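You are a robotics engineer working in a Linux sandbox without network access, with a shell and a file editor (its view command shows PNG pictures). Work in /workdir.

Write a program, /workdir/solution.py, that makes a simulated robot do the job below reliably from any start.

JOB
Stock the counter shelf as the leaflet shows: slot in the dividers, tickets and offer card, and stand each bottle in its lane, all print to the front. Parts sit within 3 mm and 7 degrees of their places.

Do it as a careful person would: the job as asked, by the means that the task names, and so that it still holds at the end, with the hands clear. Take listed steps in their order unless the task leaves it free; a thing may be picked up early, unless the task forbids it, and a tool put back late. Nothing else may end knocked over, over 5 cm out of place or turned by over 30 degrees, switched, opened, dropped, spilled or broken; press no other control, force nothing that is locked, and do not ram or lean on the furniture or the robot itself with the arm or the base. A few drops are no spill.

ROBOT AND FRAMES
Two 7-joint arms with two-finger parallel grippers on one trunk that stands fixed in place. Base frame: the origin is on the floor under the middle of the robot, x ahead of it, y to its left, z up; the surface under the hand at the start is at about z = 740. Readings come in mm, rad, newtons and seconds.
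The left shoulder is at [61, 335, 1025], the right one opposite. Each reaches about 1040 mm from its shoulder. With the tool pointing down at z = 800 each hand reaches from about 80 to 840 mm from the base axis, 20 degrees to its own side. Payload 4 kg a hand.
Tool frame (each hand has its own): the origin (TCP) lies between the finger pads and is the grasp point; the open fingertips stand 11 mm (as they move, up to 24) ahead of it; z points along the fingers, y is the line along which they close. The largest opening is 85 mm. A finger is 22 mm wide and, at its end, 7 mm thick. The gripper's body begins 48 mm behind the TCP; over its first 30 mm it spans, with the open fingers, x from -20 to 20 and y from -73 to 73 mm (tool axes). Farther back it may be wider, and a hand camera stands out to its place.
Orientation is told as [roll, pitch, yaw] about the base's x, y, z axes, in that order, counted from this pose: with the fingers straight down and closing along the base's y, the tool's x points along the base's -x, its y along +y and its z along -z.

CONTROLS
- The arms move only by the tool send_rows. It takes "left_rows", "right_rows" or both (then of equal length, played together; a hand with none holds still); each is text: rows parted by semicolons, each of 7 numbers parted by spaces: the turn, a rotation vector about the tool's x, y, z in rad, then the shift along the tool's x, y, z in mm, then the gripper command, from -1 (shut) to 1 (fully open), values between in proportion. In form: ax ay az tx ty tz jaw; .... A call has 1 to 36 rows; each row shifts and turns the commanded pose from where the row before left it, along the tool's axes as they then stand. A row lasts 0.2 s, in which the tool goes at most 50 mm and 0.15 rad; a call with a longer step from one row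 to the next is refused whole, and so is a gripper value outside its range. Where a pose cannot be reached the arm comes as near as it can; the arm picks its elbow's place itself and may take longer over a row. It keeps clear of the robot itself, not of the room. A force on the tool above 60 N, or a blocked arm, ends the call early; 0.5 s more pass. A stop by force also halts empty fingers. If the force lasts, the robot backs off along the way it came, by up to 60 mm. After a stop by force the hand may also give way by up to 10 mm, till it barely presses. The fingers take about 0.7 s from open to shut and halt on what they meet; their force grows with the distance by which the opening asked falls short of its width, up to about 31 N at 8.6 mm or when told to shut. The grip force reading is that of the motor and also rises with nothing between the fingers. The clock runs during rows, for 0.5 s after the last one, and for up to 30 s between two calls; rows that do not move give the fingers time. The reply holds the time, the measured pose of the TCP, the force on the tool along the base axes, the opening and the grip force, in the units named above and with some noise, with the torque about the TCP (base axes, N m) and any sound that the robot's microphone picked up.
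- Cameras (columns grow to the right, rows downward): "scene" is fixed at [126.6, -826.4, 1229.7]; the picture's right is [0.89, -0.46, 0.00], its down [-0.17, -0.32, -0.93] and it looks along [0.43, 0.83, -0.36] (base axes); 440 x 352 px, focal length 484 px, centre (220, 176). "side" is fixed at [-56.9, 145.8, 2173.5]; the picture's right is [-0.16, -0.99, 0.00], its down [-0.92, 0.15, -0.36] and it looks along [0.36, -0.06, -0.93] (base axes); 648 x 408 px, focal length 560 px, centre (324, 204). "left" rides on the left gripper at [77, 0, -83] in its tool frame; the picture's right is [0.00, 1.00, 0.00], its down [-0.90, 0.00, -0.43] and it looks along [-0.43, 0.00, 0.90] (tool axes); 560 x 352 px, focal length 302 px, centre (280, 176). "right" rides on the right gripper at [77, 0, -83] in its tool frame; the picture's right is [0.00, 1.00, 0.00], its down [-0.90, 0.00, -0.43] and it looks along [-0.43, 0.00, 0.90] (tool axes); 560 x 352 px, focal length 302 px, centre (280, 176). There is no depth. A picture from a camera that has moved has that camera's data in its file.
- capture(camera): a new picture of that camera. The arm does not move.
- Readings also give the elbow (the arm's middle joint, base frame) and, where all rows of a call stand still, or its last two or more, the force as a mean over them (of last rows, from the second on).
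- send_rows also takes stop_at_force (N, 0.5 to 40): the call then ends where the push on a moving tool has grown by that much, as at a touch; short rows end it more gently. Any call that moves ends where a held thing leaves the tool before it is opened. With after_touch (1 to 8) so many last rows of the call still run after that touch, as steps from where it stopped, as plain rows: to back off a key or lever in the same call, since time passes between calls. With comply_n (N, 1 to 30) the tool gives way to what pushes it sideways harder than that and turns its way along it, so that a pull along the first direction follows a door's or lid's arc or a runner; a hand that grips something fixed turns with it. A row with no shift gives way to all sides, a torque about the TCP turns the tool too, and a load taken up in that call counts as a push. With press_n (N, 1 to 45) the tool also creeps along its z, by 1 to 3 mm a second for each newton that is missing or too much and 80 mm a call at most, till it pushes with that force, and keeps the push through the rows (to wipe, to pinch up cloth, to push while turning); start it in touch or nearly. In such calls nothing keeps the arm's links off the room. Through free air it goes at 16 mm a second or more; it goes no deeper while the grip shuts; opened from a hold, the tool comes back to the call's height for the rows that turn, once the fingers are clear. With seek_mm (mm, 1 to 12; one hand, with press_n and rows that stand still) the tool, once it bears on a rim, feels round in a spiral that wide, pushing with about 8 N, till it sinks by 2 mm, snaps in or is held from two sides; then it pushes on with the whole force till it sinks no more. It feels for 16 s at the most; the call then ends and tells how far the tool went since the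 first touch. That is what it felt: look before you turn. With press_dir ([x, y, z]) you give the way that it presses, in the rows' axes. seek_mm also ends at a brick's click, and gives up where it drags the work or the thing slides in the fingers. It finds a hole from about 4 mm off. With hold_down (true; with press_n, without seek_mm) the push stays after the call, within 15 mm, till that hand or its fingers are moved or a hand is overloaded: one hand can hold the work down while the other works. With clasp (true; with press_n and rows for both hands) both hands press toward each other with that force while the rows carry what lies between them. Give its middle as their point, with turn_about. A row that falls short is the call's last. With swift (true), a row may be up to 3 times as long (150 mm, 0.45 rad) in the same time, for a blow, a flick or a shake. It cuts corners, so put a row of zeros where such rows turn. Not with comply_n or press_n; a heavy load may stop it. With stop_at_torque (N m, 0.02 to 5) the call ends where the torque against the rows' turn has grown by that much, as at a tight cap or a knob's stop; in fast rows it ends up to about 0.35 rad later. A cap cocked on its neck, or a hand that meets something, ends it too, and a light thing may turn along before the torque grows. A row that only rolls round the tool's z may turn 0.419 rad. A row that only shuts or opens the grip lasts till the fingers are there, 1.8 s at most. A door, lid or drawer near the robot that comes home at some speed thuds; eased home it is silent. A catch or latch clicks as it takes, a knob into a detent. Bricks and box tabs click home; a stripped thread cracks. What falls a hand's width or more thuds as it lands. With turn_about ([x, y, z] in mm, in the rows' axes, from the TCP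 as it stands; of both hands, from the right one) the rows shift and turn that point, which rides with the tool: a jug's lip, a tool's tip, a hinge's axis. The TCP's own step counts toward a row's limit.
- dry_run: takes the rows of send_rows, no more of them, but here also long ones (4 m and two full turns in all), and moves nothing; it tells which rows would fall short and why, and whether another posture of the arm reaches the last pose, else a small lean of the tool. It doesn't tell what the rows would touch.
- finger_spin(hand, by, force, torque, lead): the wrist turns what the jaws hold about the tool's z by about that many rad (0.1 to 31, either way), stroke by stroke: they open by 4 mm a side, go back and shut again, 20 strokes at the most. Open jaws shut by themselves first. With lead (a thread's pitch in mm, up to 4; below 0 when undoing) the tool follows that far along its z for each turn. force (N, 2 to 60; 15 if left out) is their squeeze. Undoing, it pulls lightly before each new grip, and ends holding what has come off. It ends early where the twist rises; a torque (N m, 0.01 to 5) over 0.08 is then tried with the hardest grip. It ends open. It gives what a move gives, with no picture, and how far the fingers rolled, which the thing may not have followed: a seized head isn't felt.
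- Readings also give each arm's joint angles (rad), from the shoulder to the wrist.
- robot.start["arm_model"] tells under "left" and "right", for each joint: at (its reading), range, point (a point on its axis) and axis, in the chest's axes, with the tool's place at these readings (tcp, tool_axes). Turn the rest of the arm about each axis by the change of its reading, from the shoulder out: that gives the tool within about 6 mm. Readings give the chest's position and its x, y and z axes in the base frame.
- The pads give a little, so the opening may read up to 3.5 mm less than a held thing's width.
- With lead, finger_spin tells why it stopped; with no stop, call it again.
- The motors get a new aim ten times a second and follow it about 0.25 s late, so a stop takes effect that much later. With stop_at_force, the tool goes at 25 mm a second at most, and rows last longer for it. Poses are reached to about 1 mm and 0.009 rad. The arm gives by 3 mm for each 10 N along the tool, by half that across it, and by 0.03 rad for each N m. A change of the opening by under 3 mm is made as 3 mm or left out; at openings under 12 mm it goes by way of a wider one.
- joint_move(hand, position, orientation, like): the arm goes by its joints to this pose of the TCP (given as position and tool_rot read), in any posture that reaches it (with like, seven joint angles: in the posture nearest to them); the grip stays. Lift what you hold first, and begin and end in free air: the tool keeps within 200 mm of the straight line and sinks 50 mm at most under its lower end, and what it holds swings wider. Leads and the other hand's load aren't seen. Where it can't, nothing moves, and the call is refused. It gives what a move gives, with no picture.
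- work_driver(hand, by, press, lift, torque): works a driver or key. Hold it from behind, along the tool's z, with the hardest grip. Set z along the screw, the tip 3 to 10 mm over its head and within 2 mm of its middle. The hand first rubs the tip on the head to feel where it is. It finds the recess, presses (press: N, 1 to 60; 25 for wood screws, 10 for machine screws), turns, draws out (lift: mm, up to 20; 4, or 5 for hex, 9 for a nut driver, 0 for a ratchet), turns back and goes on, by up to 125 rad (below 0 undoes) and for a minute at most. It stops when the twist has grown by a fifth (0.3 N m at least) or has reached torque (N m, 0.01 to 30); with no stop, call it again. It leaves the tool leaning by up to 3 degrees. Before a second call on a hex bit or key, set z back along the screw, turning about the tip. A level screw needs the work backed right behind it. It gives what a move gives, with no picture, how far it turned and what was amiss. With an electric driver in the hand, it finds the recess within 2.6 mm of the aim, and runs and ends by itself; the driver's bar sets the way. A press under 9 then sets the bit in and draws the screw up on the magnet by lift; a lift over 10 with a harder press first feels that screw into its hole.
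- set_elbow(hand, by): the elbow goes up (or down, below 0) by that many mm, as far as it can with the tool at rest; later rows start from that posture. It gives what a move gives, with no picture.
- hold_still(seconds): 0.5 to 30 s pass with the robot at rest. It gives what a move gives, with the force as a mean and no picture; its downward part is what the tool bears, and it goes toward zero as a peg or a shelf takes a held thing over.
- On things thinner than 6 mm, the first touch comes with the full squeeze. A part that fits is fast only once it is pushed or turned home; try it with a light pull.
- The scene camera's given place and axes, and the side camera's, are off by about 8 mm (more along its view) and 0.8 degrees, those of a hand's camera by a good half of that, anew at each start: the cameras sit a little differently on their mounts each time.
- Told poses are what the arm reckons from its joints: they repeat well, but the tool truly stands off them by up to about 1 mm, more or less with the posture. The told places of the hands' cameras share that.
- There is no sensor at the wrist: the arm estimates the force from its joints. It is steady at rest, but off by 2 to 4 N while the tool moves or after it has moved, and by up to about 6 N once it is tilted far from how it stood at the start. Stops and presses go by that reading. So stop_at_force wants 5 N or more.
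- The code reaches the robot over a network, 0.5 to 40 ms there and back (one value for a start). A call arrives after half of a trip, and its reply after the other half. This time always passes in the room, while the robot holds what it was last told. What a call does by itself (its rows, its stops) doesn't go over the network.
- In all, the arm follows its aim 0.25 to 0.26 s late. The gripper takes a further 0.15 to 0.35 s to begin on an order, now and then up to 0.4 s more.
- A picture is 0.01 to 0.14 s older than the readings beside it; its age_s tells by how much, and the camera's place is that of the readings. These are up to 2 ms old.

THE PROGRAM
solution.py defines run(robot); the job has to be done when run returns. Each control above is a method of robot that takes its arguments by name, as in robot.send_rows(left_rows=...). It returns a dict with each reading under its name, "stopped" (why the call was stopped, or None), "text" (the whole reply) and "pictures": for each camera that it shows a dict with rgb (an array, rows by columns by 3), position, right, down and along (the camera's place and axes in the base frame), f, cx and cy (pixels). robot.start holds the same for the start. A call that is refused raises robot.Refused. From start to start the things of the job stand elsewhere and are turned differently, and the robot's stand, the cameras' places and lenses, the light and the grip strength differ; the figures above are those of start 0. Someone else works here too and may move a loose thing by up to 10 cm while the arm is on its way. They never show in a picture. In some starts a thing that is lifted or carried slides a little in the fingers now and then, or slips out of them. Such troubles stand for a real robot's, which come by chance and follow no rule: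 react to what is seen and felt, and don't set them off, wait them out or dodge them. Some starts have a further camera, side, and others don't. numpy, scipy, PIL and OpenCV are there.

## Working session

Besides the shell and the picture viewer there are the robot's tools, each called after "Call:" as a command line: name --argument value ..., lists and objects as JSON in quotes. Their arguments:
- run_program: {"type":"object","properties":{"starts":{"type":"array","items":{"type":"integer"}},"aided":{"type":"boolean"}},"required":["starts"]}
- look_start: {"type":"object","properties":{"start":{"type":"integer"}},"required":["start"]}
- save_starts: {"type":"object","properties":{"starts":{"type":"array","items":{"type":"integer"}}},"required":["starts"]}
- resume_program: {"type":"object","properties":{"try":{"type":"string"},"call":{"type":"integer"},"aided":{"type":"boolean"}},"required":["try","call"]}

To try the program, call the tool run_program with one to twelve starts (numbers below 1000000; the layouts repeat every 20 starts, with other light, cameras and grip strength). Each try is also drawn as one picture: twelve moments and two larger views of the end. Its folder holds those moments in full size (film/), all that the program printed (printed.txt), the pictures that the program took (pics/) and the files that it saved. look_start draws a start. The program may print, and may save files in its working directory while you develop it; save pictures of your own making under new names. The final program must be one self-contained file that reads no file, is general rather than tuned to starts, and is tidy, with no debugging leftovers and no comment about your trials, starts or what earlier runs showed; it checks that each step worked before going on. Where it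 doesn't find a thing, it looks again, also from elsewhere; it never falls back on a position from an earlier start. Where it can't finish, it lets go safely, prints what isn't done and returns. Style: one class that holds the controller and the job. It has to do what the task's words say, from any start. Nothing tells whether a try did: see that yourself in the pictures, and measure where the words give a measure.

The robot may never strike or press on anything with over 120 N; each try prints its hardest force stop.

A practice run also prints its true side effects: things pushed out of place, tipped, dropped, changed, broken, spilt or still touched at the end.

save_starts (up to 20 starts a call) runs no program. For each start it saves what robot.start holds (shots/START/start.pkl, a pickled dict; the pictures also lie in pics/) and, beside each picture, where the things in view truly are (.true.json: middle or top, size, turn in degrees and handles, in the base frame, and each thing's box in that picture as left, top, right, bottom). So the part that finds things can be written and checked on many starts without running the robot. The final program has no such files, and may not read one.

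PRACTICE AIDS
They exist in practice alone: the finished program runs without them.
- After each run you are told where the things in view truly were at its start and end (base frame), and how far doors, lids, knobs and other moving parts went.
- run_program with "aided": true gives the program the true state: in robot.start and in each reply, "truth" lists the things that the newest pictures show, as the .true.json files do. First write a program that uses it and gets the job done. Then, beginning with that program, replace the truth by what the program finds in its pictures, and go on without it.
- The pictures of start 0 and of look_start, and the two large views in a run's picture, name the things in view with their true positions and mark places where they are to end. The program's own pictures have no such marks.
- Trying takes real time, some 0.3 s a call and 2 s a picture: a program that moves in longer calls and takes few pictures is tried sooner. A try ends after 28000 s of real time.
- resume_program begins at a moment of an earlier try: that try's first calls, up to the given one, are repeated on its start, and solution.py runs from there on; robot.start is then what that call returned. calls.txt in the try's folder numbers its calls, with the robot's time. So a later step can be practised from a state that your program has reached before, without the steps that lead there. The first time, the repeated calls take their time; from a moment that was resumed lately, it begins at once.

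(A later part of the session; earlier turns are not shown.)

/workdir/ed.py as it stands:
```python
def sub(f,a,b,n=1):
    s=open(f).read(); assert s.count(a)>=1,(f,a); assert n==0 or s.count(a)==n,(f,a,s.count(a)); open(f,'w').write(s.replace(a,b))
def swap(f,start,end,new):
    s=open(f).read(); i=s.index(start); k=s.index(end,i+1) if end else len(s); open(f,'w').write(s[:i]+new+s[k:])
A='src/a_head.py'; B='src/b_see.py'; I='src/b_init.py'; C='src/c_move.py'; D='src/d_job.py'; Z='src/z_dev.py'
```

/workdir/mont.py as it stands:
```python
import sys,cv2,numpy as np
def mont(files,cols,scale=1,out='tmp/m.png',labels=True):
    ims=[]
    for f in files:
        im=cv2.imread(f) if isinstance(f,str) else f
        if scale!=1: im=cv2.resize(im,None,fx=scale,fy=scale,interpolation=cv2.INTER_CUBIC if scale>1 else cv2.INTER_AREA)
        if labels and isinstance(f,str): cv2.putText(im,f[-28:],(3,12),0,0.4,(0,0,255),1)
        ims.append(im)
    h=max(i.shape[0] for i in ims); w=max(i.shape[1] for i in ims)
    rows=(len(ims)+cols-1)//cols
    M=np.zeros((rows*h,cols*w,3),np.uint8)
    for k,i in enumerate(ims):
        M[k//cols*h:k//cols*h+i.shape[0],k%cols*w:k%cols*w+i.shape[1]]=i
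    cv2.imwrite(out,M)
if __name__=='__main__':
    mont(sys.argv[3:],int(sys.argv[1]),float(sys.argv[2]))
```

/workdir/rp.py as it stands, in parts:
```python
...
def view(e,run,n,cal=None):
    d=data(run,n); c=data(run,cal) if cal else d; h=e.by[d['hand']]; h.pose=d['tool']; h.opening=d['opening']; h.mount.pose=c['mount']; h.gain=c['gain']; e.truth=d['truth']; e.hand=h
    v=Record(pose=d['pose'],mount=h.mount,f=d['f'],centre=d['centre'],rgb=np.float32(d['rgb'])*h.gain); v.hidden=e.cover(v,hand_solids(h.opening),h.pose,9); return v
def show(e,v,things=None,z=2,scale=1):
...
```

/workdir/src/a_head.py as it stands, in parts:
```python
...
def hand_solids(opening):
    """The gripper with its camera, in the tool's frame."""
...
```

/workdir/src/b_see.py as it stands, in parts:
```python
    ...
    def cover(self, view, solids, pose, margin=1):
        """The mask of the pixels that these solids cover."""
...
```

```bash
cd /workdir && sed -n 231,448p src/d_job.py; cat src/x_drop.py src/x_collect.py src/x_plates.py src/x_state.py src/x_exp1.py; cat lg.sh l.sh sv.py
```

```text
            self.shift(hand, raised(hand.pose, 40))
            raise RuntimeError(f"the fingers met something at the {part.name}")
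        self.line_up(hand, target)
        self.set_jaws(hand, 0)
        part.origin = Record(base=part.base, pose=part.pose)
        if not hand.hold.least < hand.opening < hand.hold.gap - 8:
            self.retrieve(hand, part, [part.origin])
            raise RuntimeError(f"the fingers missed the {part.name}")
        hand.load, part.base, part.pose, part.placed = part, hand, inv(grip.pose), False

    def let_go(self, hand, base=None):
        if hand.load is not None:
            self.attach(hand.load, base)
            hand.load = None
        self.set_jaws(hand, hand.hold.gap)
        self.shift(hand, self.aloft(hand.pose, self.bulk(hand)))

    def lower(self, hand, goal, height):
        """Lines the tool up this high over the goal and lowers it till it bears. Returns how far over the goal that is."""
        if not self.play(hand, between(hand.pose, raised(goal, height), 7), stop_at_force=8):
            self.line_up(hand, raised(goal, height))
            self.play(hand, [raised(goal, by) for by in (*range(height - 4, 4, -4), *np.arange(4, -7, -1.5))], stop_at_force=6)
        return hand.pose[2, 3] - goal[2, 3]

    def put(self, hand, seat):
        """Carries the held part over the seat, measures from high and low, lowers the part till it bears, and lets go."""
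        part, kind = hand.load, KINDS[hand.load.kind]
        asides = [(0, 0, 0), (0, 1.6, 0), (0, -1.6, 0), (1.2, 0, 0), (-1.2, 0, 0), (0, 3.2, 0), (0, -3.2, 0)]

        def over(height, across=0):
            return raised(self.where(seat) @ frame(np.add(asides[0], (across, 0, 0))) @ inv(part.pose), height)

        def as_expected(distance):
            before, view = over(0), self.look(hand)
            if part.kind == "bottle":
                self.follow_bottle_in_hand(hand, view)
            seen = seat.base is None or self.follow(seat.base, hand, view)
            return seen and np.less(apart(before, over(0)), (distance, distance / 50)).all()

        for _ in range(len(asides) + 1):
            if not any(grip.hand is hand and norm(turn_of(part.pose @ grip.pose)) < 17 * DEG
                       for grip in self.choices(part, self.where(seat), self.where(seat), hand.hold)):
                raise RuntimeError(f"the grip on the {part.name} does not suit its place")
            self.travel(hand, self.aloft(over(kind.hover), self.bulk(hand)))
            if not as_expected(8):
                continue
            if hand.pose[2, 3] > over(kind.hover + 20)[2, 3]:
                self.line_up(hand, over(hand.pose[2, 3] - over(0)[2, 3]))
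                if self.play(hand, between(hand.pose, over(kind.hover), 7), stop_at_force=8) or not as_expected(7):
                    continue
            early = self.lower(hand, over(0), kind.depth + 12)
            if early < kind.slack:
                self.let_go(hand, seat.base)
                part.pose = seat.pose
                return
            if kind.depth < 20:
                # In so shallow a slot a part that has slid down in the fingers bears like one that missed: the rim tells.
                self.shift(hand, raised(hand.pose, kind.depth + 6))
                slid = self.lower(hand, over(kind.depth, across=4), 15)
                if slid > 2:
                    part.pose = part.pose @ frame(-slid * UP)
                if early - slid < kind.slack:
                    continue
            asides.append(asides.pop(0))
        raise RuntimeError(f"the {part.name} does not go into its place")

    def deliver(self, hand, seat):
        """Puts the held part in the seat or, after setbacks, back where it was. Looks for it if it slips out."""
        part = hand.load
        for target in (seat, seat, part.origin, part.origin):
            try:
                self.put(hand, target)
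                if target is not seat:
                    self.retrieve(hand, part, [target])
                return
            except RuntimeError as setback:
                print("Setback:", setback)
                if hand.load is None:
                    return self.retrieve(hand, part, [part.origin, target])
        raise RuntimeError(f"the {part.name} cannot be put down")

    def retrieve(self, hand, part, seats):
        """Looks for a part that is not in the hand, first in the nearest of the seats."""
        point = self.where(part)[:2, 3]
        seats = sorted(seats, key=lambda seat: norm(self.where(seat)[:2, 3] - point))
        self.let_go(hand)
        if part.kind in PLATES:
            return any(self.stands_in(hand, part, seat) for seat in seats)
        part.base, part.pose = None, self.where(seats[0])
        self.recount(hand, point)

    # ---------------------------------------------------------------- the job

    def stopovers(self, part, goal):
        """Yields free seats where the bottle can be stood on its way to the goal: its own spot, or one on the shelf."""
        source, heights = self.where(part), self.relief(2, 0, part)
        corners = apply(source, vertices(part))
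        seats = [Record(base=None, pose=frame((*corners[:, :2].mean(0), corners[:, 2].min() + CAP), k * 20 * DEG * UP)) for k in range(18)]
        if not lying(source):
            seats += [Record(base=self.shelf, pose=frame((x, lane * PITCH, FLOOR + CAP))) for x, lane in product((ROW, -ROW), range(-2, 3))]
        for seat in seats:
            if self.clear(heights, raised(self.where(seat), 60 if seat.base else 3), vertices(part)):
                onward = self.plan(part, self.where(seat), goal)
                grip = onward and self.plan(part, source, self.where(seat))
                if grip:
                    yield Record(part=part, seat=seat, grip=grip, cost=grip.cost + onward.cost / 2)

    def next_move(self, step):
        """A part for the step, where to put it and by which grip, or None. A lying bottle is stood up first."""
        goal = self.where(step)
        parts = [part for part in self.found() if (part.kind, part.colour) == (step.kind, step.colour) and not part.placed]
        for part in sorted(parts, key=lambda part: (lying(self.where(part)), apart(self.where(part), goal)[0])):
            grip = not lying(self.where(part)) and self.plan(part, self.where(part), goal)
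            if grip:
                return Record(part=part, seat=step, grip=grip)
            moves = list(self.stopovers(part, goal)) if part.kind == "bottle" else []
            if moves:
                return min(moves, key=lambda move: move.cost)
        return None

    def seated(self, step):
        """Whether the step's bottle was last seen well within its tolerance."""
        middle = frame(-CAP / 2 * UP)
        return np.less(apart(self.where(step) @ middle, self.where(step.part) @ middle), (2, 4.5 * DEG)).all()

    def inspect(self, step):
        """Whether the step's part is seen in its place from close by."""
        part = step.part
        for _ in range(4):
            if part.pose is None or apart(self.where(part), self.where(step))[0] > 20:
                break
            if part.kind in PLATES:
                return self.stands_in(step.hand, part, step)
            self.attach(part, self.shelf)
            if self.follow_part(part, step.hand, self.face(step.hand, part, lean=-.3)):
                return self.seated(step)
        return False

    def advance(self, step, attempt):
        """Moves one part toward the step's place, or looks for what is lacking to do so. Returns whether it is there."""
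        if step.part is not None and step.part.placed:
            return True
        move = self.next_move(step)
        if move is None:
            hand = self.hands[attempt % 2]
            self.recount(hand, self.beside(hand))
            raise RuntimeError(f"no grip takes a {step.kind} to its place")
        part, hand = move.part, move.grip.hand
        if part.kind == "bottle" and part.proof < .04 and attempt < 4:
            self.follow_part(part, hand, self.face(hand, part, attempt * np.pi))
            return False
        self.pick(part, move.grip)
        self.deliver(hand, move.seat)
        step.part, step.hand, self.false_alarms = part, hand, 0
        part.placed = self.inspect(step)
        return part.placed

    def persist(self, action, *arguments):
        """Repeats the action, which is told the number of its attempt, till it reports success."""
        for attempt in range(10):
            try:
                if action(*arguments, attempt):
                    return
            except RuntimeError as setback:
                if any(hand.load for hand in self.hands):
                    raise
                print("Setback:", setback)
        raise RuntimeError("too many setbacks")

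    def review(self, steps, attempt):
        """Looks over the bottles on the shelf and sets right those that have been disturbed."""
        hand = steps[-1 - attempt].hand
        views = self.views_of(hand, self.shelf.pose[:2, 3])
        if not self.follow(self.shelf, hand, views[-1]):
            return False
        for step in steps:
            if not (self.measure(step.part, views, resting(step.pose, 2, .05, .03)) and self.seated(step)):
                step.part.placed = self.inspect(step)
                self.persist(self.advance, step)
        return True

    def leaflet(self):
        """The steps in their order. The lying bottles lead each row, as standing ones would be in the hand's way."""
        def step(kind, colour, x, y, floor=FLOOR, turn=0.):
            return Record(kind=kind, colour=colour, base=self.shelf, pose=frame((x, y, floor + KINDS[kind].drop), turn * UP), part=None)

        return ([step("divider", None, 0, (1.5 - k) * PITCH, turn=np.pi / 2) for k in range(4)]
                + [step("ticket", LANES[k], RAIL, (2 - k) * PITCH) for k in range(5)]
                + [step("bottle", LANES[k], x, (2 - k) * PITCH) for x in (ROW, -ROW) for k in (4, 3, 0, 1, 2)]
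                + [step("card", None, POST, 0, 161)])

    def withdraw(self, hand):
        """Takes the hand clear; what it still holds is lowered till it bears and let go."""
        if hand.load is not None:
            self.play(hand, between(hand.pose, raised(hand.pose, self.table - hand.pose[2, 3]), 7), stop_at_force=6)
            self.let_go(hand)
        if self.active == hand.name:
            self.park(hand)

    def work(self):
        steps = self.leaflet()
        self.active = "right"
        try:
            self.persist(self.survey)
            for step in steps:
                if step.kind == "card":
                    self.persist(self.review, [step for step in steps if step.kind == "bottle"])
                self.persist(self.advance, step)
        except RuntimeError as setback:
            undone = [f"{step.colour or ''} {step.kind}".strip() for step in steps if not (step.part and step.part.placed)]
            print(f"Stopped, as {setback}. Not done: {', '.join(undone)}.")
        for hand in self.hands:
            with suppress(RuntimeError):
                self.withdraw(hand)


def run(robot):
    Stocker(robot).work()

DR=Record(arm=False,rng=np.random.default_rng(int(time.time())))
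_move=Dev.move; _pick=Dev.pick; _adv=Dev.advance
def pick(s,part,grip):
    _pick(s,part,grip); DR.arm=DR.rng.random()<{'divider':.55,'ticket':.7,'card':1,'bottle':.3}[part.kind]
def move(s,hand,poses):
    if not (DR.arm and hand.load and len(poses)>12): return _move(s,hand,poses)
    DR.arm=False; k=DR.rng.integers(2,min(len(poses),32)); poses=np.array([*poses,*[poses[-1]]*4])[:k+4]; a=s.rows(hand,poses); hand.jaw=hand.hold.gap/42.5-1
    s.read(s.robot.send_rows(**{hand.name+'_rows':';'.join(a[:k]+s.rows(hand,poses)[k:])})); log('DROP',hand.load.name,k,desc(poses[k+1]))
    s.attach(hand.load,None); hand.load=None; raise RuntimeError('dropped')
Dev.pick=pick; Dev.move=move

def retrieve(s,hand,part,seats):
    point=s.where(part)[:2,3]; s.let_go(hand); part.base=part.pose=None; s.set_jaws(hand,85); h=s.rng.uniform(10,50)
    for more in (0,75,150): s.view_from(hand,(*point,s.table),330,(h+more)*DEG*hand.side)
    log('SAMPLE',part.name,ST.n-2,point.round(),[(x['centre'],x['yaw'],x['tilt']) for x in ST.truth if part.kind in x['name'] and x['tilt']>3]); DR.skip=True
def advance(s,step,attempt):
    DR.skip=False; r=_adv(s,step,attempt); return r or DR.skip
Dev.retrieve=retrieve; Dev.advance=advance; Dev.review=lambda *a:True

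Dev.leaflet=lambda e:[s for s in Stocker.leaflet(e) if s.kind!='bottle']

def _survey(s,attempt):
    things,s.table,H=pickle.loads(b'\x80\x04\x95\xa9\x12\x00\x00\x00\x00\x00\x00]\x94((\x8c\x05shelf\x94h\x01N\x8c\x16numpy._core.multiarray\x94\x8c\x0c_reconstruct\x94\x93\x94\x8c\x05numpy\x94\x8c\x07ndarray\x94\x93\x94K\x00\x85\x94C\x01b\x94\x87\x94R\x94(K\x01K\x04K\x04\x86\x94h\x05\x8c\x05dtype\x94\x93\x94\x8c\x02f8\x94\x89\x88\x87\x94R\x94(K\x03\x8c\x01<\x94NNNJ\xff\xff\xff\xffJ\xff\xff\xff\xffK\x00t\x94b\x89C\x80\xcd\xa8Os\xe2\xe1\xef\xbfcwv\xd23\xee\xb5\xbf[D\x15\xf0\x83\xa7??\xb2\xe8#\x9c\x84\x07\x82@,\xbd\xf5n2\xee\xb5?\x95WN\xac\xe2\xe1\xef\xbf\xcf\xed\xacp\xcd\xd8(\xbf\xdf\xd01O\xe1\xdf:@+\xff\x1b\xcd\x16M@?N\x85\xc5\xa6\x07U#\xbf\x15\x8e\xba\xb7\xff\xff\xef?\xb5\xf0\xea|H"\x87@\x00\x00\x00\x00\x00\x00\x00\x00\x00\x00\x00\x00\x00\x00\x00\x00\x00\x00\x00\x00\x00\x00\x00\x00\x00\x00\x00\x00\x00\x00\xf0?\x94t\x94bNt\x94(\x8c\x04rack\x94h\x17Nh\x04h\x07K\x00\x85\x94h\t\x87\x94R\x94(K\x01K\x04K\x04\x86\x94h\x11\x89C\x80/\xcc\x06\xacV\xd1\xef?\xf8\x15f7\xe2H\xbb\xbf7\xf2\x9c_\xa2\xa9%?\x95\x12\xbe\xdc\xdf\x80x@[\x8a\x1b=\xe2H\xbb?\xb0\x01S\xb3V\xd1\xef?\xb4\x06\x93&\n\xd0\xa9>\xb6\tC\xfb\xe4\t1@b%\xce4\xcc\x8c%\xbfT\x08`\xa1$\xab\xf1>i\xe1\xaa\xf8\xff\xff\xef?\x9fgz\xe2\x88\x1f\x87@\x00\x00\x00\x00\x00\x00\x00\x00\x00\x00\x00\x00\x00\x00\x00\x00\x00\x00\x00\x00\x00\x00\x00\x00\x00\x00\x00\x00\x00\x00\xf0?\x94t\x94bNt\x94(\x8c\tdivider 0\x94\x8c\x07divider\x94Nh\x04h\x07K\x00\x85\x94h\t\x87\x94R\x94(K\x01K\x04K\x04\x86\x94h\x11\x89C\x80\x00\x00\x00\x00\x00\x00\xf0?\x00\x00\x00\x00\x00\x00\x00\x00\x00\x00\x00\x00\x00\x00\x00\x00\xcd\xcc\xcc\xcc\xcc\x0cC\xc0\x00\x00\x00\x00\x00\x00\x00\x00\x00\x00\x00\x00\x00\x00\xf0?\x00\x00\x00\x00\x00\x00\x00\x00ffffffa@\x00\x00\x00\x00\x00\x00\x00\x00\x00\x00\x00\x00\x00\x00\x00\x00\x00\x00\x00\x00\x00\x00\xf0?\x00\x00\x00\x00\x00\x00K@\x00\x00\x00\x00\x00\x00\x00\x00\x00\x00\x00\x00\x00\x00\x00\x00\x00\x00\x00\x00\x00\x00\x00\x00\x00\x00\x00\x00\x00\x00\xf0?\x94t\x94bh\x17t\x94(\x8c\tdivider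 1\x94h Nh\x04h\x07K\x00\x85\x94h\t\x87\x94R\x94(K\x01K\x04K\x04\x86\x94h\x11\x89C\x80\x00\x00\x00\x00\x00\x00\xf0?\x00\x00\x00\x00\x00\x00\x00\x00\x00\x00\x00\x00\x00\x00\x00\x00\x00\x00\x00\x00\x00\x00\x00\x00\x00\x00\x00\x00\x00\x00\x00\x00\x00\x00\x00\x00\x00\x00\xf0?\x00\x00\x00\x00\x00\x00\x00\x00ffffffa@\x00\x00\x00\x00\x00\x00\x00\x00\x00\x00\x00\x00\x00\x00\x00\x00\x00\x00\x00\x00\x00\x00\xf0?\x00\x00\x00\x00\x00\x00K@\x00\x00\x00\x00\x00\x00\x00\x00\x00\x00\x00\x00\x00\x00\x00\x00\x00\x00\x00\x00\x00\x00\x00\x00\x00\x00\x00\x00\x00\x00\xf0?\x94t\x94bh\x17t\x94(\x8c\tdivider 2\x94h Nh\x04h\x07K\x00\x85\x94h\t\x87\x94R\x94(K\x01K\x04K\x04\x86\x94h\x11\x89C\x80\x00\x00\x00\x00\x00\x00\xf0?\x00\x00\x00\x00\x00\x00\x00\x00\x00\x00\x00\x00\x00\x00\x00\x00\xcd\xcc\xcc\xcc\xcc\x0cC\xc0\x00\x00\x00\x00\x00\x00\x00\x00\x00\x00\x00\x00\x00\x00\xf0?\x00\x00\x00\x00\x00\x00\x00\x00\x9a\x99\x99\x99\x99\x99B@\x00\x00\x00\x00\x00\x00\x00\x00\x00\x00\x00\x00\x00\x00\x00\x00\x00\x00\x00\x00\x00\x00\xf0?\x00\x00\x00\x00\x00\x00K@\x00\x00\x00\x00\x00\x00\x00\x00\x00\x00\x00\x00\x00\x00\x00\x00\x00\x00\x00\x00\x00\x00\x00\x00\x00\x00\x00\x00\x00\x00\xf0?\x94t\x94bh\x17t\x94(\x8c\tdivider 3\x94h Nh\x04h\x07K\x00\x85\x94h\t\x87\x94R\x94(K\x01K\x04K\x04\x86\x94h\x11\x89C\x80\x00\x00\x00\x00\x00\x00\xf0?\x00\x00\x00\x00\x00\x00\x00\x00\x00\x00\x00\x00\x00\x00\x00\x00\x00\x00\x00\x00\x00\x00\x00\x00\x00\x00\x00\x00\x00\x00\x00\x00\x00\x00\x00\x00\x00\x00\xf0?\x00\x00\x00\x00\x00\x00\x00\x00\x9a\x99\x99\x99\x99\x99B@\x00\x00\x00\x00\x00\x00\x00\x00\x00\x00\x00\x00\x00\x00\x00\x00\x00\x00\x00\x00\x00\x00\xf0?\x00\x00\x00\x00\x00\x00K@\x00\x00\x00\x00\x00\x00\x00\x00\x00\x00\x00\x00\x00\x00\x00\x00\x00\x00\x00\x00\x00\x00\x00\x00\x00\x00\x00\x00\x00\x00\xf0?\x94t\x94bh\x17t\x94(\x8c\x08ticket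 0\x94\x8c\x06ticket\x94\x8c\x05green\x94h\x04h\x07K\x00\x85\x94h\t\x87\x94R\x94(K\x01K\x04K\x04\x86\x94h\x11\x89C\x80\x00\x00\x00\x00\x00\x00\xf0?\x00\x00\x00\x00\x00\x00\x00\x00\x00\x00\x00\x00\x00\x00\x00\x00\xcd\xcc\xcc\xcc\xcc\x0cC\xc0\x00\x00\x00\x00\x00\x00\x00\x00\x00\x00\x00\x00\x00\x00\xf0?\x00\x00\x00\x00\x00\x00\x00\x00\x00\x00\x00\x00\x00@P\xc0\x00\x00\x00\x00\x00\x00\x00\x00\x00\x00\x00\x00\x00\x00\x00\x00\x00\x00\x00\x00\x00\x00\xf0?\x00\x00\x00\x00\x00\x00C@\x00\x00\x00\x00\x00\x00\x00\x00\x00\x00\x00\x00\x00\x00\x00\x00\x00\x00\x00\x00\x00\x00\x00\x00\x00\x00\x00\x00\x00\x00\xf0?\x94t\x94bh\x17t\x94(\x8c\x08ticket 1\x94hA\x8c\x03red\x94h\x04h\x07K\x00\x85\x94h\t\x87\x94R\x94(K\x01K\x04K\x04\x86\x94h\x11\x89C\x80\x00\x00\x00\x00\x00\x00\xf0?\x00\x00\x00\x00\x00\x00\x00\x00\x00\x00\x00\x00\x00\x00\x00\x00\x00\x00\x00\x00\x00\x00\x00\x00\x00\x00\x00\x00\x00\x00\x00\x00\x00\x00\x00\x00\x00\x00\xf0?\x00\x00\x00\x00\x00\x00\x00\x00\x00\x00\x00\x00\x00@P\xc0\x00\x00\x00\x00\x00\x00\x00\x00\x00\x00\x00\x00\x00\x00\x00\x00\x00\x00\x00\x00\x00\x00\xf0?\x00\x00\x00\x00\x00\x00C@\x00\x00\x00\x00\x00\x00\x00\x00\x00\x00\x00\x00\x00\x00\x00\x00\x00\x00\x00\x00\x00\x00\x00\x00\x00\x00\x00\x00\x00\x00\xf0?\x94t\x94bh\x17t\x94(\x8c\x08ticket 2\x94hAhKh\x04h\x07K\x00\x85\x94h\t\x87\x94R\x94(K\x01K\x04K\x04\x86\x94h\x11\x89C\x80\x00\x00\x00\x00\x00\x00\xf0?\x00\x00\x00\x00\x00\x00\x00\x00\x00\x00\x00\x00\x00\x00\x00\x00\xcd\xcc\xcc\xcc\xcc\x0cC\xc0\x00\x00\x00\x00\x00\x00\x00\x00\x00\x00\x00\x00\x00\x00\xf0?\x00\x00\x00\x00\x00\x00\x00\x0033333#b\xc0\x00\x00\x00\x00\x00\x00\x00\x00\x00\x00\x00\x00\x00\x00\x00\x00\x00\x00\x00\x00\x00\x00\xf0?\x00\x00\x00\x00\x00\x00C@\x00\x00\x00\x00\x00\x00\x00\x00\x00\x00\x00\x00\x00\x00\x00\x00\x00\x00\x00\x00\x00\x00\x00\x00\x00\x00\x00\x00\x00\x00\xf0?\x94t\x94bh\x17t\x94(\x8c\x08ticket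 3\x94hA\x8c\x04blue\x94h\x04h\x07K\x00\x85\x94h\t\x87\x94R\x94(K\x01K\x04K\x04\x86\x94h\x11\x89C\x80\x00\x00\x00\x00\x00\x00\xf0?\x00\x00\x00\x00\x00\x00\x00\x00\x00\x00\x00\x00\x00\x00\x00\x00\x00\x00\x00\x00\x00\x00\x00\x00\x00\x00\x00\x00\x00\x00\x00\x00\x00\x00\x00\x00\x00\x00\xf0?\x00\x00\x00\x00\x00\x00\x00\x0033333#b\xc0\x00\x00\x00\x00\x00\x00\x00\x00\x00\x00\x00\x00\x00\x00\x00\x00\x00\x00\x00\x00\x00\x00\xf0?\x00\x00\x00\x00\x00\x00C@\x00\x00\x00\x00\x00\x00\x00\x00\x00\x00\x00\x00\x00\x00\x00\x00\x00\x00\x00\x00\x00\x00\x00\x00\x00\x00\x00\x00\x00\x00\xf0?\x94t\x94bh\x17t\x94(\x8c\x08ticket 4\x94hA\x8c\x06yellow\x94h\x04h\x07K\x00\x85\x94h\t\x87\x94R\x94(K\x01K\x04K\x04\x86\x94h\x11\x89C\x80\x00\x00\x00\x00\x00\x00\xf0?\x00\x00\x00\x00\x00\x00\x00\x00\x00\x00\x00\x00\x00\x00\x00\x00\xcd\xcc\xcc\xcc\xcc\x0cC@\x00\x00\x00\x00\x00\x00\x00\x00\x00\x00\x00\x00\x00\x00\xf0?\x00\x00\x00\x00\x00\x00\x00\x00\x00\x00\x00\x00\x00@Z\xc0\x00\x00\x00\x00\x00\x00\x00\x00\x00\x00\x00\x00\x00\x00\x00\x00\x00\x00\x00\x00\x00\x00\xf0?\x00\x00\x00\x00\x00\x00C@\x00\x00\x00\x00\x00\x00\x00\x00\x00\x00\x00\x00\x00\x00\x00\x00\x00\x00\x00\x00\x00\x00\x00\x00\x00\x00\x00\x00\x00\x00\xf0?\x94t\x94bh\x17t\x94(\x8c\x06card 0\x94\x8c\x04card\x94Nh\x04h\x07K\x00\x85\x94h\t\x87\x94R\x94(K\x01K\x04K\x04\x86\x94h\x11\x89C\x80\x00\x00\x00\x00\x00\x00\xf0?\x00\x00\x00\x00\x00\x00\x00\x00\x00\x00\x00\x00\x00\x00\x00\x00\xcd\xcc\xcc\xcc\xcc\x0cC@\x00\x00\x00\x00\x00\x00\x00\x00\x00\x00\x00\x00\x00\x00\xf0?\x00\x00\x00\x00\x00\x00\x00\x0033333\x13V@\x00\x00\x00\x00\x00\x00\x00\x00\x00\x00\x00\x00\x00\x00\x00\x00\x00\x00\x00\x00\x00\x00\xf0?\x00\x00\x00\x00\x00\x00S@\x00\x00\x00\x00\x00\x00\x00\x00\x00\x00\x00\x00\x00\x00\x00\x00\x00\x00\x00\x00\x00\x00\x00\x00\x00\x00\x00\x00\x00\x00\xf0?\x94t\x94bh\x17t\x94(\x8c\rblue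 bottle 0\x94\x8c\x06bottle\x94h\\h\x04h\x07K\x00\x85\x94h\t\x87\x94R\x94(K\x01K\x04K\x04\x86\x94h\x11\x89C\x802\xa9\xd0D\xb3e\xec?\xa7\xe2Dx\x8b\x80\xdd\xbf\x9d\xdf\x03\xc1\\\xd7R\xbf\x95m2,|@|@\r\xf0 j\x8e\x80\xdd?\xf0\x90\xc6\xd8\xb3e\xec?\x15\xf5\x99J4D<?=\xa5\xdf\xdc\x01Vn\xc0N\xab\x1a\xba\xce\xecJ?i\xe9g\x0c\x9f\xe9M\xbf+\xe4\x11k\xfe\xff\xef?\xbf\xe7n\xf5\xad\x91\x8b@\x00\x00\x00\x00\x00\x00\x00\x00\x00\x00\x00\x00\x00\x00\x00\x00\x00\x00\x00\x00\x00\x00\x00\x00\x00\x00\x00\x00\x00\x00\xf0?\x94t\x94bNt\x94(\x8c\x0egreen bottle 1\x94hwhBh\x04h\x07K\x00\x85\x94h\t\x87\x94R\x94(K\x01K\x04K\x04\x86\x94h\x11\x89C\x80\xf1\x90\xad4\xa2\xfc\xc4?h\x16\xea\xb1"\x91\xef\xbf\xe5>\xe6\x8f\xf7\xafH\xbf\xf5gM\x90\xc3\xe9|@\xe3\x1fYA#\x91\xef?P<\x08x\xa0\xfc\xc4?\xfb!\xbf\xfe\xe6\x935?\xd9\xbbW\xa4\xf8\x1cu\xc0$\x89Dqja*\xbf\x98\x9a^\xafI\x1fJ\xbf\x95\x90\x88J\xff\xff\xef?ii\xff_ \x94\x8b@\x00\x00\x00\x00\x00\x00\x00\x00\x00\x00\x00\x00\x00\x00\x00\x00\x00\x00\x00\x00\x00\x00\x00\x00\x00\x00\x00\x00\x00\x00\xf0?\x94t\x94bNt\x94(\x8c\x0fyellow bottle 2\x94hwheh\x04h\x07K\x00\x85\x94h\t\x87\x94R\x94(K\x01K\x04K\x04\x86\x94h\x11\x89C\x80\xcel\x88|X\x96\xe8?\x81}\xbb\xf2\x18{\xe4?\x0e\xbf\x1a\x1bMy3\xbf\xd2\xd21\x7f\xcb\x16\x81@\x10\xa6\xae\xd5\x18{\xe4\xbf\xf5\xffS\x9bX\x96\xe8?nP{\xe96D1?\xf0\x99lA\x04\xfaj\xc0\x0f\x90\xfeT\x86\x03:?x\xad\xee\x1e\xe4\xb1\xe9\xbe\x9f9\xaa\xd5\xff\xff\xef?\x19c\xf5\xd3d\x93\x8b@\x00\x00\x00\x00\x00\x00\x00\x00\x00\x00\x00\x00\x00\x00\x00\x00\x00\x00\x00\x00\x00\x00\x00\x00\x00\x00\x00\x00\x00\x00\xf0?\x94t\x94bNt\x94(\x8c\x0cred bottle 3\x94hwhKh\x04h\x07K\x00\x85\x94h\t\x87\x94R\x94(K\x01K\x04K\x04\x86\x94h\x11\x89C\x80\xff\xe7Pu}\xb2J?/\xe2j\xaaI\xa7\xef?\xc0\xe8\x8fp<\xc9\xc2?\xb9\x10\xc9\xa0\x8a\x8du@N\x7f\xeb\xba\xc3,S\xbfi\xfb\xce\xeaC\xc9\xc2?\x1b\xe9\xd8\xa3H\xa7\xef\xbf\x86G\x83\xaePvq@\x95\x90#\xde\xfd\xff\xef\xbfS\xd2\xb4\xe3\x97\xc7D?m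]\xbcj%\xedT?%\xff\xf5\x00\xb9\xc9\x87@\x00\x00\x00\x00\x00\x00\x00\x00\x00\x00\x00\x00\x00\x00\x00\x00\x00\x00\x00\x00\x00\x00\x00\x00\x00\x00\x00\x00\x00\x00\xf0?\x94t\x94bNt\x94(\x8c\x0cred bottle 4\x94hwhKh\x04h\x07K\x00\x85\x94h\t\x87\x94R\x94(K\x01K\x04K\x04\x86\x94h\x11\x89C\x80\xda*\xaaJD\xc4\x01\xbf\xd1J.\xc7\xe4\xa8\xef?I\xcd)\xe3\xd0\x9d\xc2?\x02\x9f~\x94V\xa4\x7f@\xc07xW\x143\x1c?B\xd2G\xe9\xd0\x9d\xc2?\xbe\xbd \xc4\xe4\xa8\xef\xbf\x82\xf4\xa9\x80\x91\xedr@w\xdf\x95\xfc\xff\xff\xef\xbfII\x1b\x03\x01\xc0\xf2\xben\xea\xc8%\x121\x1d\xbf\xf9\x9e\n\xe4\xe8\xc8\x87@\x00\x00\x00\x00\x00\x00\x00\x00\x00\x00\x00\x00\x00\x00\x00\x00\x00\x00\x00\x00\x00\x00\x00\x00\x00\x00\x00\x00\x00\x00\xf0?\x94t\x94bNt\x94(\x8c\rblue bottle 5\x94hwh\\h\x04h\x07K\x00\x85\x94h\t\x87\x94R\x94(K\x01K\x04K\x04\x86\x94h\x11\x89C\x80@\xca\xc6\x9d\x06\x9b\xec\xbfa\x0b\x81.\x9c\xaf\xdc?\xfd\x11\xc0\x91\xb6g0?\xad\xceN0R\x1b\x81@$\xaf\xb8O\x9c\xaf\xdc\xbfO\x96;\xa6\x06\x9b\xec\xbf|\xa4\xf4?4\x91\x15\xbf\xca\xa4\xf6;\xab\x8et\xc0\x17\x1a\xcf\xc4\x18\x7f(?\x87\xe5\xbb\xd1\x8bX(\xbf\xa1\xcd\\\xed\xff\xff\xef?zK\xed\xaa4\x8f\x8b@\x00\x00\x00\x00\x00\x00\x00\x00\x00\x00\x00\x00\x00\x00\x00\x00\x00\x00\x00\x00\x00\x00\x00\x00\x00\x00\x00\x00\x00\x00\xf0?\x94t\x94bNt\x94(\x8c\x0egreen bottle 6\x94hwhBh\x04h\x07K\x00\x85\x94h\t\x87\x94R\x94(K\x01K\x04K\x04\x86\x94h\x11\x89C\x80\xbd\xf7@C\xc7.\xec?C\xca\xa8\xc1^P\xde?Y\xcd;WG\x1b\x1e?\x87\xa0\x9e\xd3;j\x83@\xe41\x8a\x99^P\xde\xbfJ*\xbc>\xc7.\xec?\x05"KY\xc3\x800\xbf`\xc4\xbcn=\xf3k\xc0\xc5\xc9\xf8u\x1a\xe4,\xbf\xc0\x04\x92\x8fI\xf0%?f\x05p\xeb\xff\xff\xef?p\xa5\xe5@\xd9\x93\x8b@\x00\x00\x00\x00\x00\x00\x00\x00\x00\x00\x00\x00\x00\x00\x00\x00\x00\x00\x00\x00\x00\x00\x00\x00\x00\x00\x00\x00\x00\x00\xf0?\x94t\x94bNt\x94(\x8c\x0fyellow bottle 7\x94hwheh\x04h\x07K\x00\x85\x94h\t\x87\x94R\x94(K\x01K\x04K\x04\x86\x94h\x11\x89C\x80\xf0\x11\xdf\xa6$\xa7\xd2?\x0b\xadbRY\x9c\xee?\x94\x1b\x12")p$\xbfiVm\xc0\xec\xbf\x83@\xfa\xfb=XY\x9c\xee\xbf\x8b/c\x97$\xa7\xd2?-\xa9v\r*\x89\x1c\xbf\xf2\x1f\xc0\xdd\xfa\xf2s\xc0\xbe\xe1\xc4\xcfW\xc4\x0e\xbf\xa52Os\x8f\xb5\'?\t\xd7J\xf6\xff\xff\xef?\xab\x9f\xc41.\x92\x8b@\x00\x00\x00\x00\x00\x00\x00\x00\x00\x00\x00\x00\x00\x00\x00\x00\x00\x00\x00\x00\x00\x00\x00\x00\x00\x00\x00\x00\x00\x00\xf0?\x94t\x94bNt\x94(\x8c\x0cred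 bottle 8\x94hwhKh\x04h\x07K\x00\x85\x94h\t\x87\x94R\x94(K\x01K\x04K\x04\x86\x94h\x11\x89C\x80j\xfbP}(\xb8H?\x15\xa3\x7ff\xa3\xaa\xef\xbf\xda\xa1M@\tn\xc2\xbf\xcd\x1a\x12q\xd6jy@\x00Wp[\xdcyA\xbfT\xaaL\xc3\x0cn\xc2\xbf\xdf\xe3\x02\x93\xa3\xaa\xef?S\xb8ct\xd5\x11z@\xcf\xa6\xe2\x1a\xff\xff\xef\xbf\xdd>\x8b\xf2\x0e\xf2E\xbf\x8fjU\x83d\xdaD\xbfU6\xf7\xcf\xb2\xc9\x87@\x00\x00\x00\x00\x00\x00\x00\x00\x00\x00\x00\x00\x00\x00\x00\x00\x00\x00\x00\x00\x00\x00\x00\x00\x00\x00\x00\x00\x00\x00\xf0?\x94t\x94bNt\x94(\x8c\x0cred bottle 9\x94hwhKh\x04h\x07K\x00\x85\x94h\t\x87\x94R\x94(K\x01K\x04K\x04\x86\x94h\x11\x89C\x80\xd2\xe0\xe0\x84{0P?\xb7\x9e\xba\x8d\xda\xa8\xef?\xfb\x02\xb5\xf1\xca\x9e\xc2?\xb6\xc7\x82\xf4\xd8U\x82@\xb5\xd4\xb9f\xeb\xe8O?v\x7f\xab\xf9\xc2\x9e\xc2?$\xf2U\xe0\xda\xa8\xef\xbf\xf2\xd0\x95\xbe\xe8\xa7s@\xef\x14X\xfb\xfd\xff\xef\xbf\xea\xd7h\x87\x90VR?U\xaf\t\x0f9\xdcJ\xbf\x87\xce\x06 \xd4\xc9\x87@\x00\x00\x00\x00\x00\x00\x00\x00\x00\x00\x00\x00\x00\x00\x00\x00\x00\x00\x00\x00\x00\x00\x00\x00\x00\x00\x00\x00\x00\x00\xf0?\x94t\x94bNt\x94eh\x02\x8c\x06scalar\x94\x93\x94h\x0e\x8c\x02f8\x94\x89\x88\x87\x94R\x94(K\x03h\x12NNNJ\xff\xff\xff\xffJ\xff\xff\xff\xffK\x00t\x94bC\x08\xb5\xf0\xea|H"\x87@\x94\x86\x94R\x94}\x94(\x8c\x05right\x94h\x04h\x07K\x00\x85\x94h\t\x87\x94R\x94(K\x01K\x04K\x04\x86\x94h\x0e\x8c\x02f8\x94\x89\x88\x87\x94R\x94(K\x03h\x12NNNJ\xff\xff\xff\xffJ\xff\xff\xff\xffK\x00t\x94b\x89C\x80\x81rU>\xd2\xff\xef?\xc82\x8e\x1dc\rw\xbf\xc0\x9aD\x1b7Ul?\xbb\xd2\x18\xf8\xff\x0f\xf3\xbf\xbe0\r<\xef\xffv?A\xd4:\x85\xd0\xff\xef?\xcc\xe9g\xafE`n?\xff0:\x80\xed\x99\xed\xbf\xcb\xc4\xf8\xdf\xd0\x80l\xbf"b\xa8\xde_7n\xbfR\xd0 \n\xe5\xff\xef?\x1fxG[\x9c\xd5\x10@\x00\x00\x00\x00\x00\x00\x00\x00\x00\x00\x00\x00\x00\x00\x00\x00\x00\x00\x00\x00\x00\x00\x00\x00\x00\x00\x00\x00\x00\x00\xf0?\x94t\x94bh\x04h\x07K\x00\x85\x94h\t\x87\x94R\x94(K\x01K\x03\x85\x94h\x0e\x8c\x02f4\x94\x89\x88\x87\x94R\x94(K\x03h\x12NNNJ\xff\xff\xff\xffJ\xff\xff\xff\xffK\x00t\x94b\x89C\x0cB\x0f\xa1?\xe7@\xa2?\xd9\x89\x9d?\x94t\x94b\x86\x94\x8c\x04left\x94h\x04h\x07K\x00\x85\x94h\t\x87\x94R\x94(K\x01K\x04K\x04\x86\x94h\x0e\x8c\x02f8\x94\x89\x88\x87\x94R\x94(K\x03h\x12NNNJ\xff\xff\xff\xffJ\xff\xff\xff\xffK\x00t\x94b\x89C\x80\xa5=-\xbd\xff\xff\xef?\x17JY~\x078\x16\xbfOh\x98\x1e\x89\x1c@?\xa1\xb5\xf9W\xb7\x94\x15@\xc7\xc29=v\xe3\x15?UQ\x9e\x1b\xf9\xff\xef?\x83\xcf\xc4\x86\xb9\xfdd?CoyH\x18G\xf8\xbf\xe0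\xa9Q\x0cX\x1e@\xbf\xa9^oP\xa3\xfdd\xbf{J\x98\xdc\xf8\xff\xef?\xb3za\xe6F\x93\x1e\xc0\x00\x00\x00\x00\x00\x00\x00\x00\x00\x00\x00\x00\x00\x00\x00\x00\x00\x00\x00\x00\x00\x00\x00\x00\x00\x00\x00\x00\x00\x00\xf0?\x94t\x94bh\x04h\x07K\x00\x85\x94h\t\x87\x94R\x94(K\x01K\x03\x85\x94h\x0e\x8c\x02f4\x94\x89\x88\x87\x94R\x94(K\x03h\x12NNNJ\xff\xff\xff\xffJ\xff\xff\xff\xffK\x00t\x94b\x89C\x0c\x8e\xe3\xa8?\x81\xa1\x9a?\xb19\x90?\x94t\x94b\x86\x94u\x87\x94.')
< truncated lines 243-272 >
...ing,terr(s,p))
        gB=frame((0,-np.sign(off)*10,-4),np.pi/2*UP)@DOWN@frame((8-fingertip(1))*UP)
        opts=[]
        for yaw,tip,flip,xx in product(range(0,360,15),(-45,45,-135,135),(0,np.pi),(450,550)):
            P=frame((xx,0,1000),yaw*DEG*UP)@frame(turn=(0,tip*DEG,0)); a,b=P@inv(p.pose),P@gB@frame(turn=flip*UP)
            opts.append((max(s.strain(R,a[None])[0][0],s.strain(L,b[None])[0][0])-.5*a[1,2]+.5*b[1,2],a,b))
        c,a,b=min(opts,key=lambda o:o[0]); log('MEET',c,a[:3,2],b[:3,2])
        s.travel(R,a); s.look(R); log('SHOWN',R.opening,terr(s,p)); s.active=None; s.set_jaws(L,15); s.travel(L,b@frame(-70*UP)); s.look(L)
        s.play(L,between(L.pose,b,7),stop_at_force=8); log('NEAR',apart(L.pose,b),ST.reply['text'][:100]); s.look(L); s.look(R)
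        s.set_jaws(L,0); log('TAKEN',L.opening,R.opening,ST.reply['left_ft_force']); R.load=None; s.attach(p,L); L.load=p; L.hold=HOLDS['edge']
        s.set_jaws(R,gap); s.shift(R,R.pose@frame(-70*UP)); s.look(R); log('HELD',L.opening,terr(s,p)); s.park(R); s.active='left'
        s.put(L,home); log('HOME',s.stands_in(L,p,home),terr(s,p))
      except RuntimeError as e: print('fail',name,e); L.load=R.load=None
    s.park(L); s.park(R)
Dev.work=work
#!/bin/bash
# lg.sh RUN PATTERN : condensed logs
for d in runs/$1*; do echo "== $d"; grep -E "$2" $d/log.txt | sed -E 's/in tool//; s/grip .* (t[0-9.]+)$/grip \1/; s/ T\?//; s/  +/ /g; s/\[ /[/g; s/ \]/]/g' | cut -c1-${3:-130}; done
#!/bin/bash
# l.sh RUN_START FROM_CALL TO_CALL [EXCLUDE] [width]
awk -v a=$2 -v b=$3 '{c=substr($2,2)+0; if(c>=a&&c<=b)print}' runs/$1/log.txt | grep -vE "${4:-look#|search}" | sed -E 's/  +/ /g; s/\[ /[/g; s/ \]/]/g; s/stopped: stopped in (row [0-9]+).{0,20}: the (force|held)[^[]*/stop \1 \2 /; s/ T\?//; s/^ *[0-9]+ //' | cut -c1-${5:-115}
"offline survey on saved views"
from rp import *
def survey(run,verbose=True,first=1):
    class R: start=pickle.load(open('shots/11/start.pkl','rb')); Refused=KeyError
    e=Stocker(R()); e.by={t.name:t for t in e.things+e.hands}; n=[first-1]; e.views=[]
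    def vf(hand,*a,**k):
        n[0]+=1; v=view(e,run,n[0],first); e.views.append(v); return v
    e.view_from=vf; t0=time.time(); f=e.fit; s=e.search
    def fit(views,things,free,scales=(3,2,1,1)):
        r=f(views,things,free,scales)
        if verbose: print('%5.1f fit'%(time.time()-t0),getattr(free[0][0],'name','calib'),r[0].sum(),r[1].sum(),np.round(r[0]/(r[1]+1),2) if len(free)>1 else '')
        return r
    def search(t,*a):
        r=s(t,*a)
        if verbose: print('%5.1f search'%(time.time()-t0),t.name,np.round(r[1][:4]*100),desc(r[0][0]) if len(r[0]) else '')
        return r
    e.fit=fit; e.search=search; e.recount=lambda *a:0; e.survey(0); e.time=time.time()-t0
    return e
if __name__=='__main__':
    e=survey(sys.argv[1])
    for t in e.things: print(t.name,t.pose is not None and desc(e.where(t)))
```

```bash
cd /workdir && export OMP_NUM_THREADS=1 OPENBLAS_NUM_THREADS=1 && python - <<'E'
from ed import *
sub('rp.py',"v.hidden=e.cover(v,hand_solids(h.opening),h.pose,9); return v","v.hidden=e.cover(v,hand_solids(h.opening),h.pose,9); v.nearness=v.usual=np.zeros(v.rgb.shape[:2],np.float32); return v")
E
nproc; timeout 570 python t21.py 020
```

```text
1
30 12 divider 1 None 4s ('err [-0.7  0.3  0.4] tilt 137/44', '176/194')
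30 24 divider 0 None 4s ('err [-0.2 -0.   0.9] tilt 91/90', '253/257')
30 28 ticket 3 blue 4s ('err [-0.3  0.5  0.1] tilt 78/77', '205/298')
30 32 ticket 0 green 4s ('err [-0.3 -0.   0.5] tilt 104/76', '156/232')
30 40 ticket 1 red 3s False
30 47 ticket 2 red 4s ('err [13.   3.  -5.3] tilt 69/113', '161/221')
30 51 card 0 None 4s ('err [-0.3  0.  -1.1] tilt 29/28', '118/193')
33 24 divider 0 None 3s ('err [ 0.  -0.2 -0.3] tilt 108/108', '311/317')
33 34 ticket 0 green 4s ('err [ 1.   0.1 -1.1] tilt 113/67', '167/211')
33 38 ticket 4 yellow 3s ('err [ 1.2 -0.1 -0.4] tilt 97/98', '118/221')
33 42 ticket 1 red 3s False
33 46 ticket 2 red 4s ('err [13.3 -1.4 -6.7] tilt 71/67', '116/199')
33 50 card 0 None 4s ('err [ 0.8  0.9 -1. ] tilt 88/90', '356/559')
34 24 divider 0 None 3s False
34 28 ticket 3 blue 3s ('err [-0.3 -0.4 -0.3] tilt 89/90', '132/159')
34 32 ticket 0 green 4s ('err [ 1.9  0.8 -0.1] tilt 1/4', '153/193')
34 36 ticket 4 yellow 4s ('err [ 1.9 -0.7  3.7] tilt 115/102', '166/294')
34 40 ticket 1 red 3s ('err [ 0.1  0.6 -2.5] tilt 0/0', '90/108')
34 44 ticket 2 red 4s ('err [1.9 1.  0.1] tilt 18/17', '109/160')
34 48 card 0 None 3s False
```

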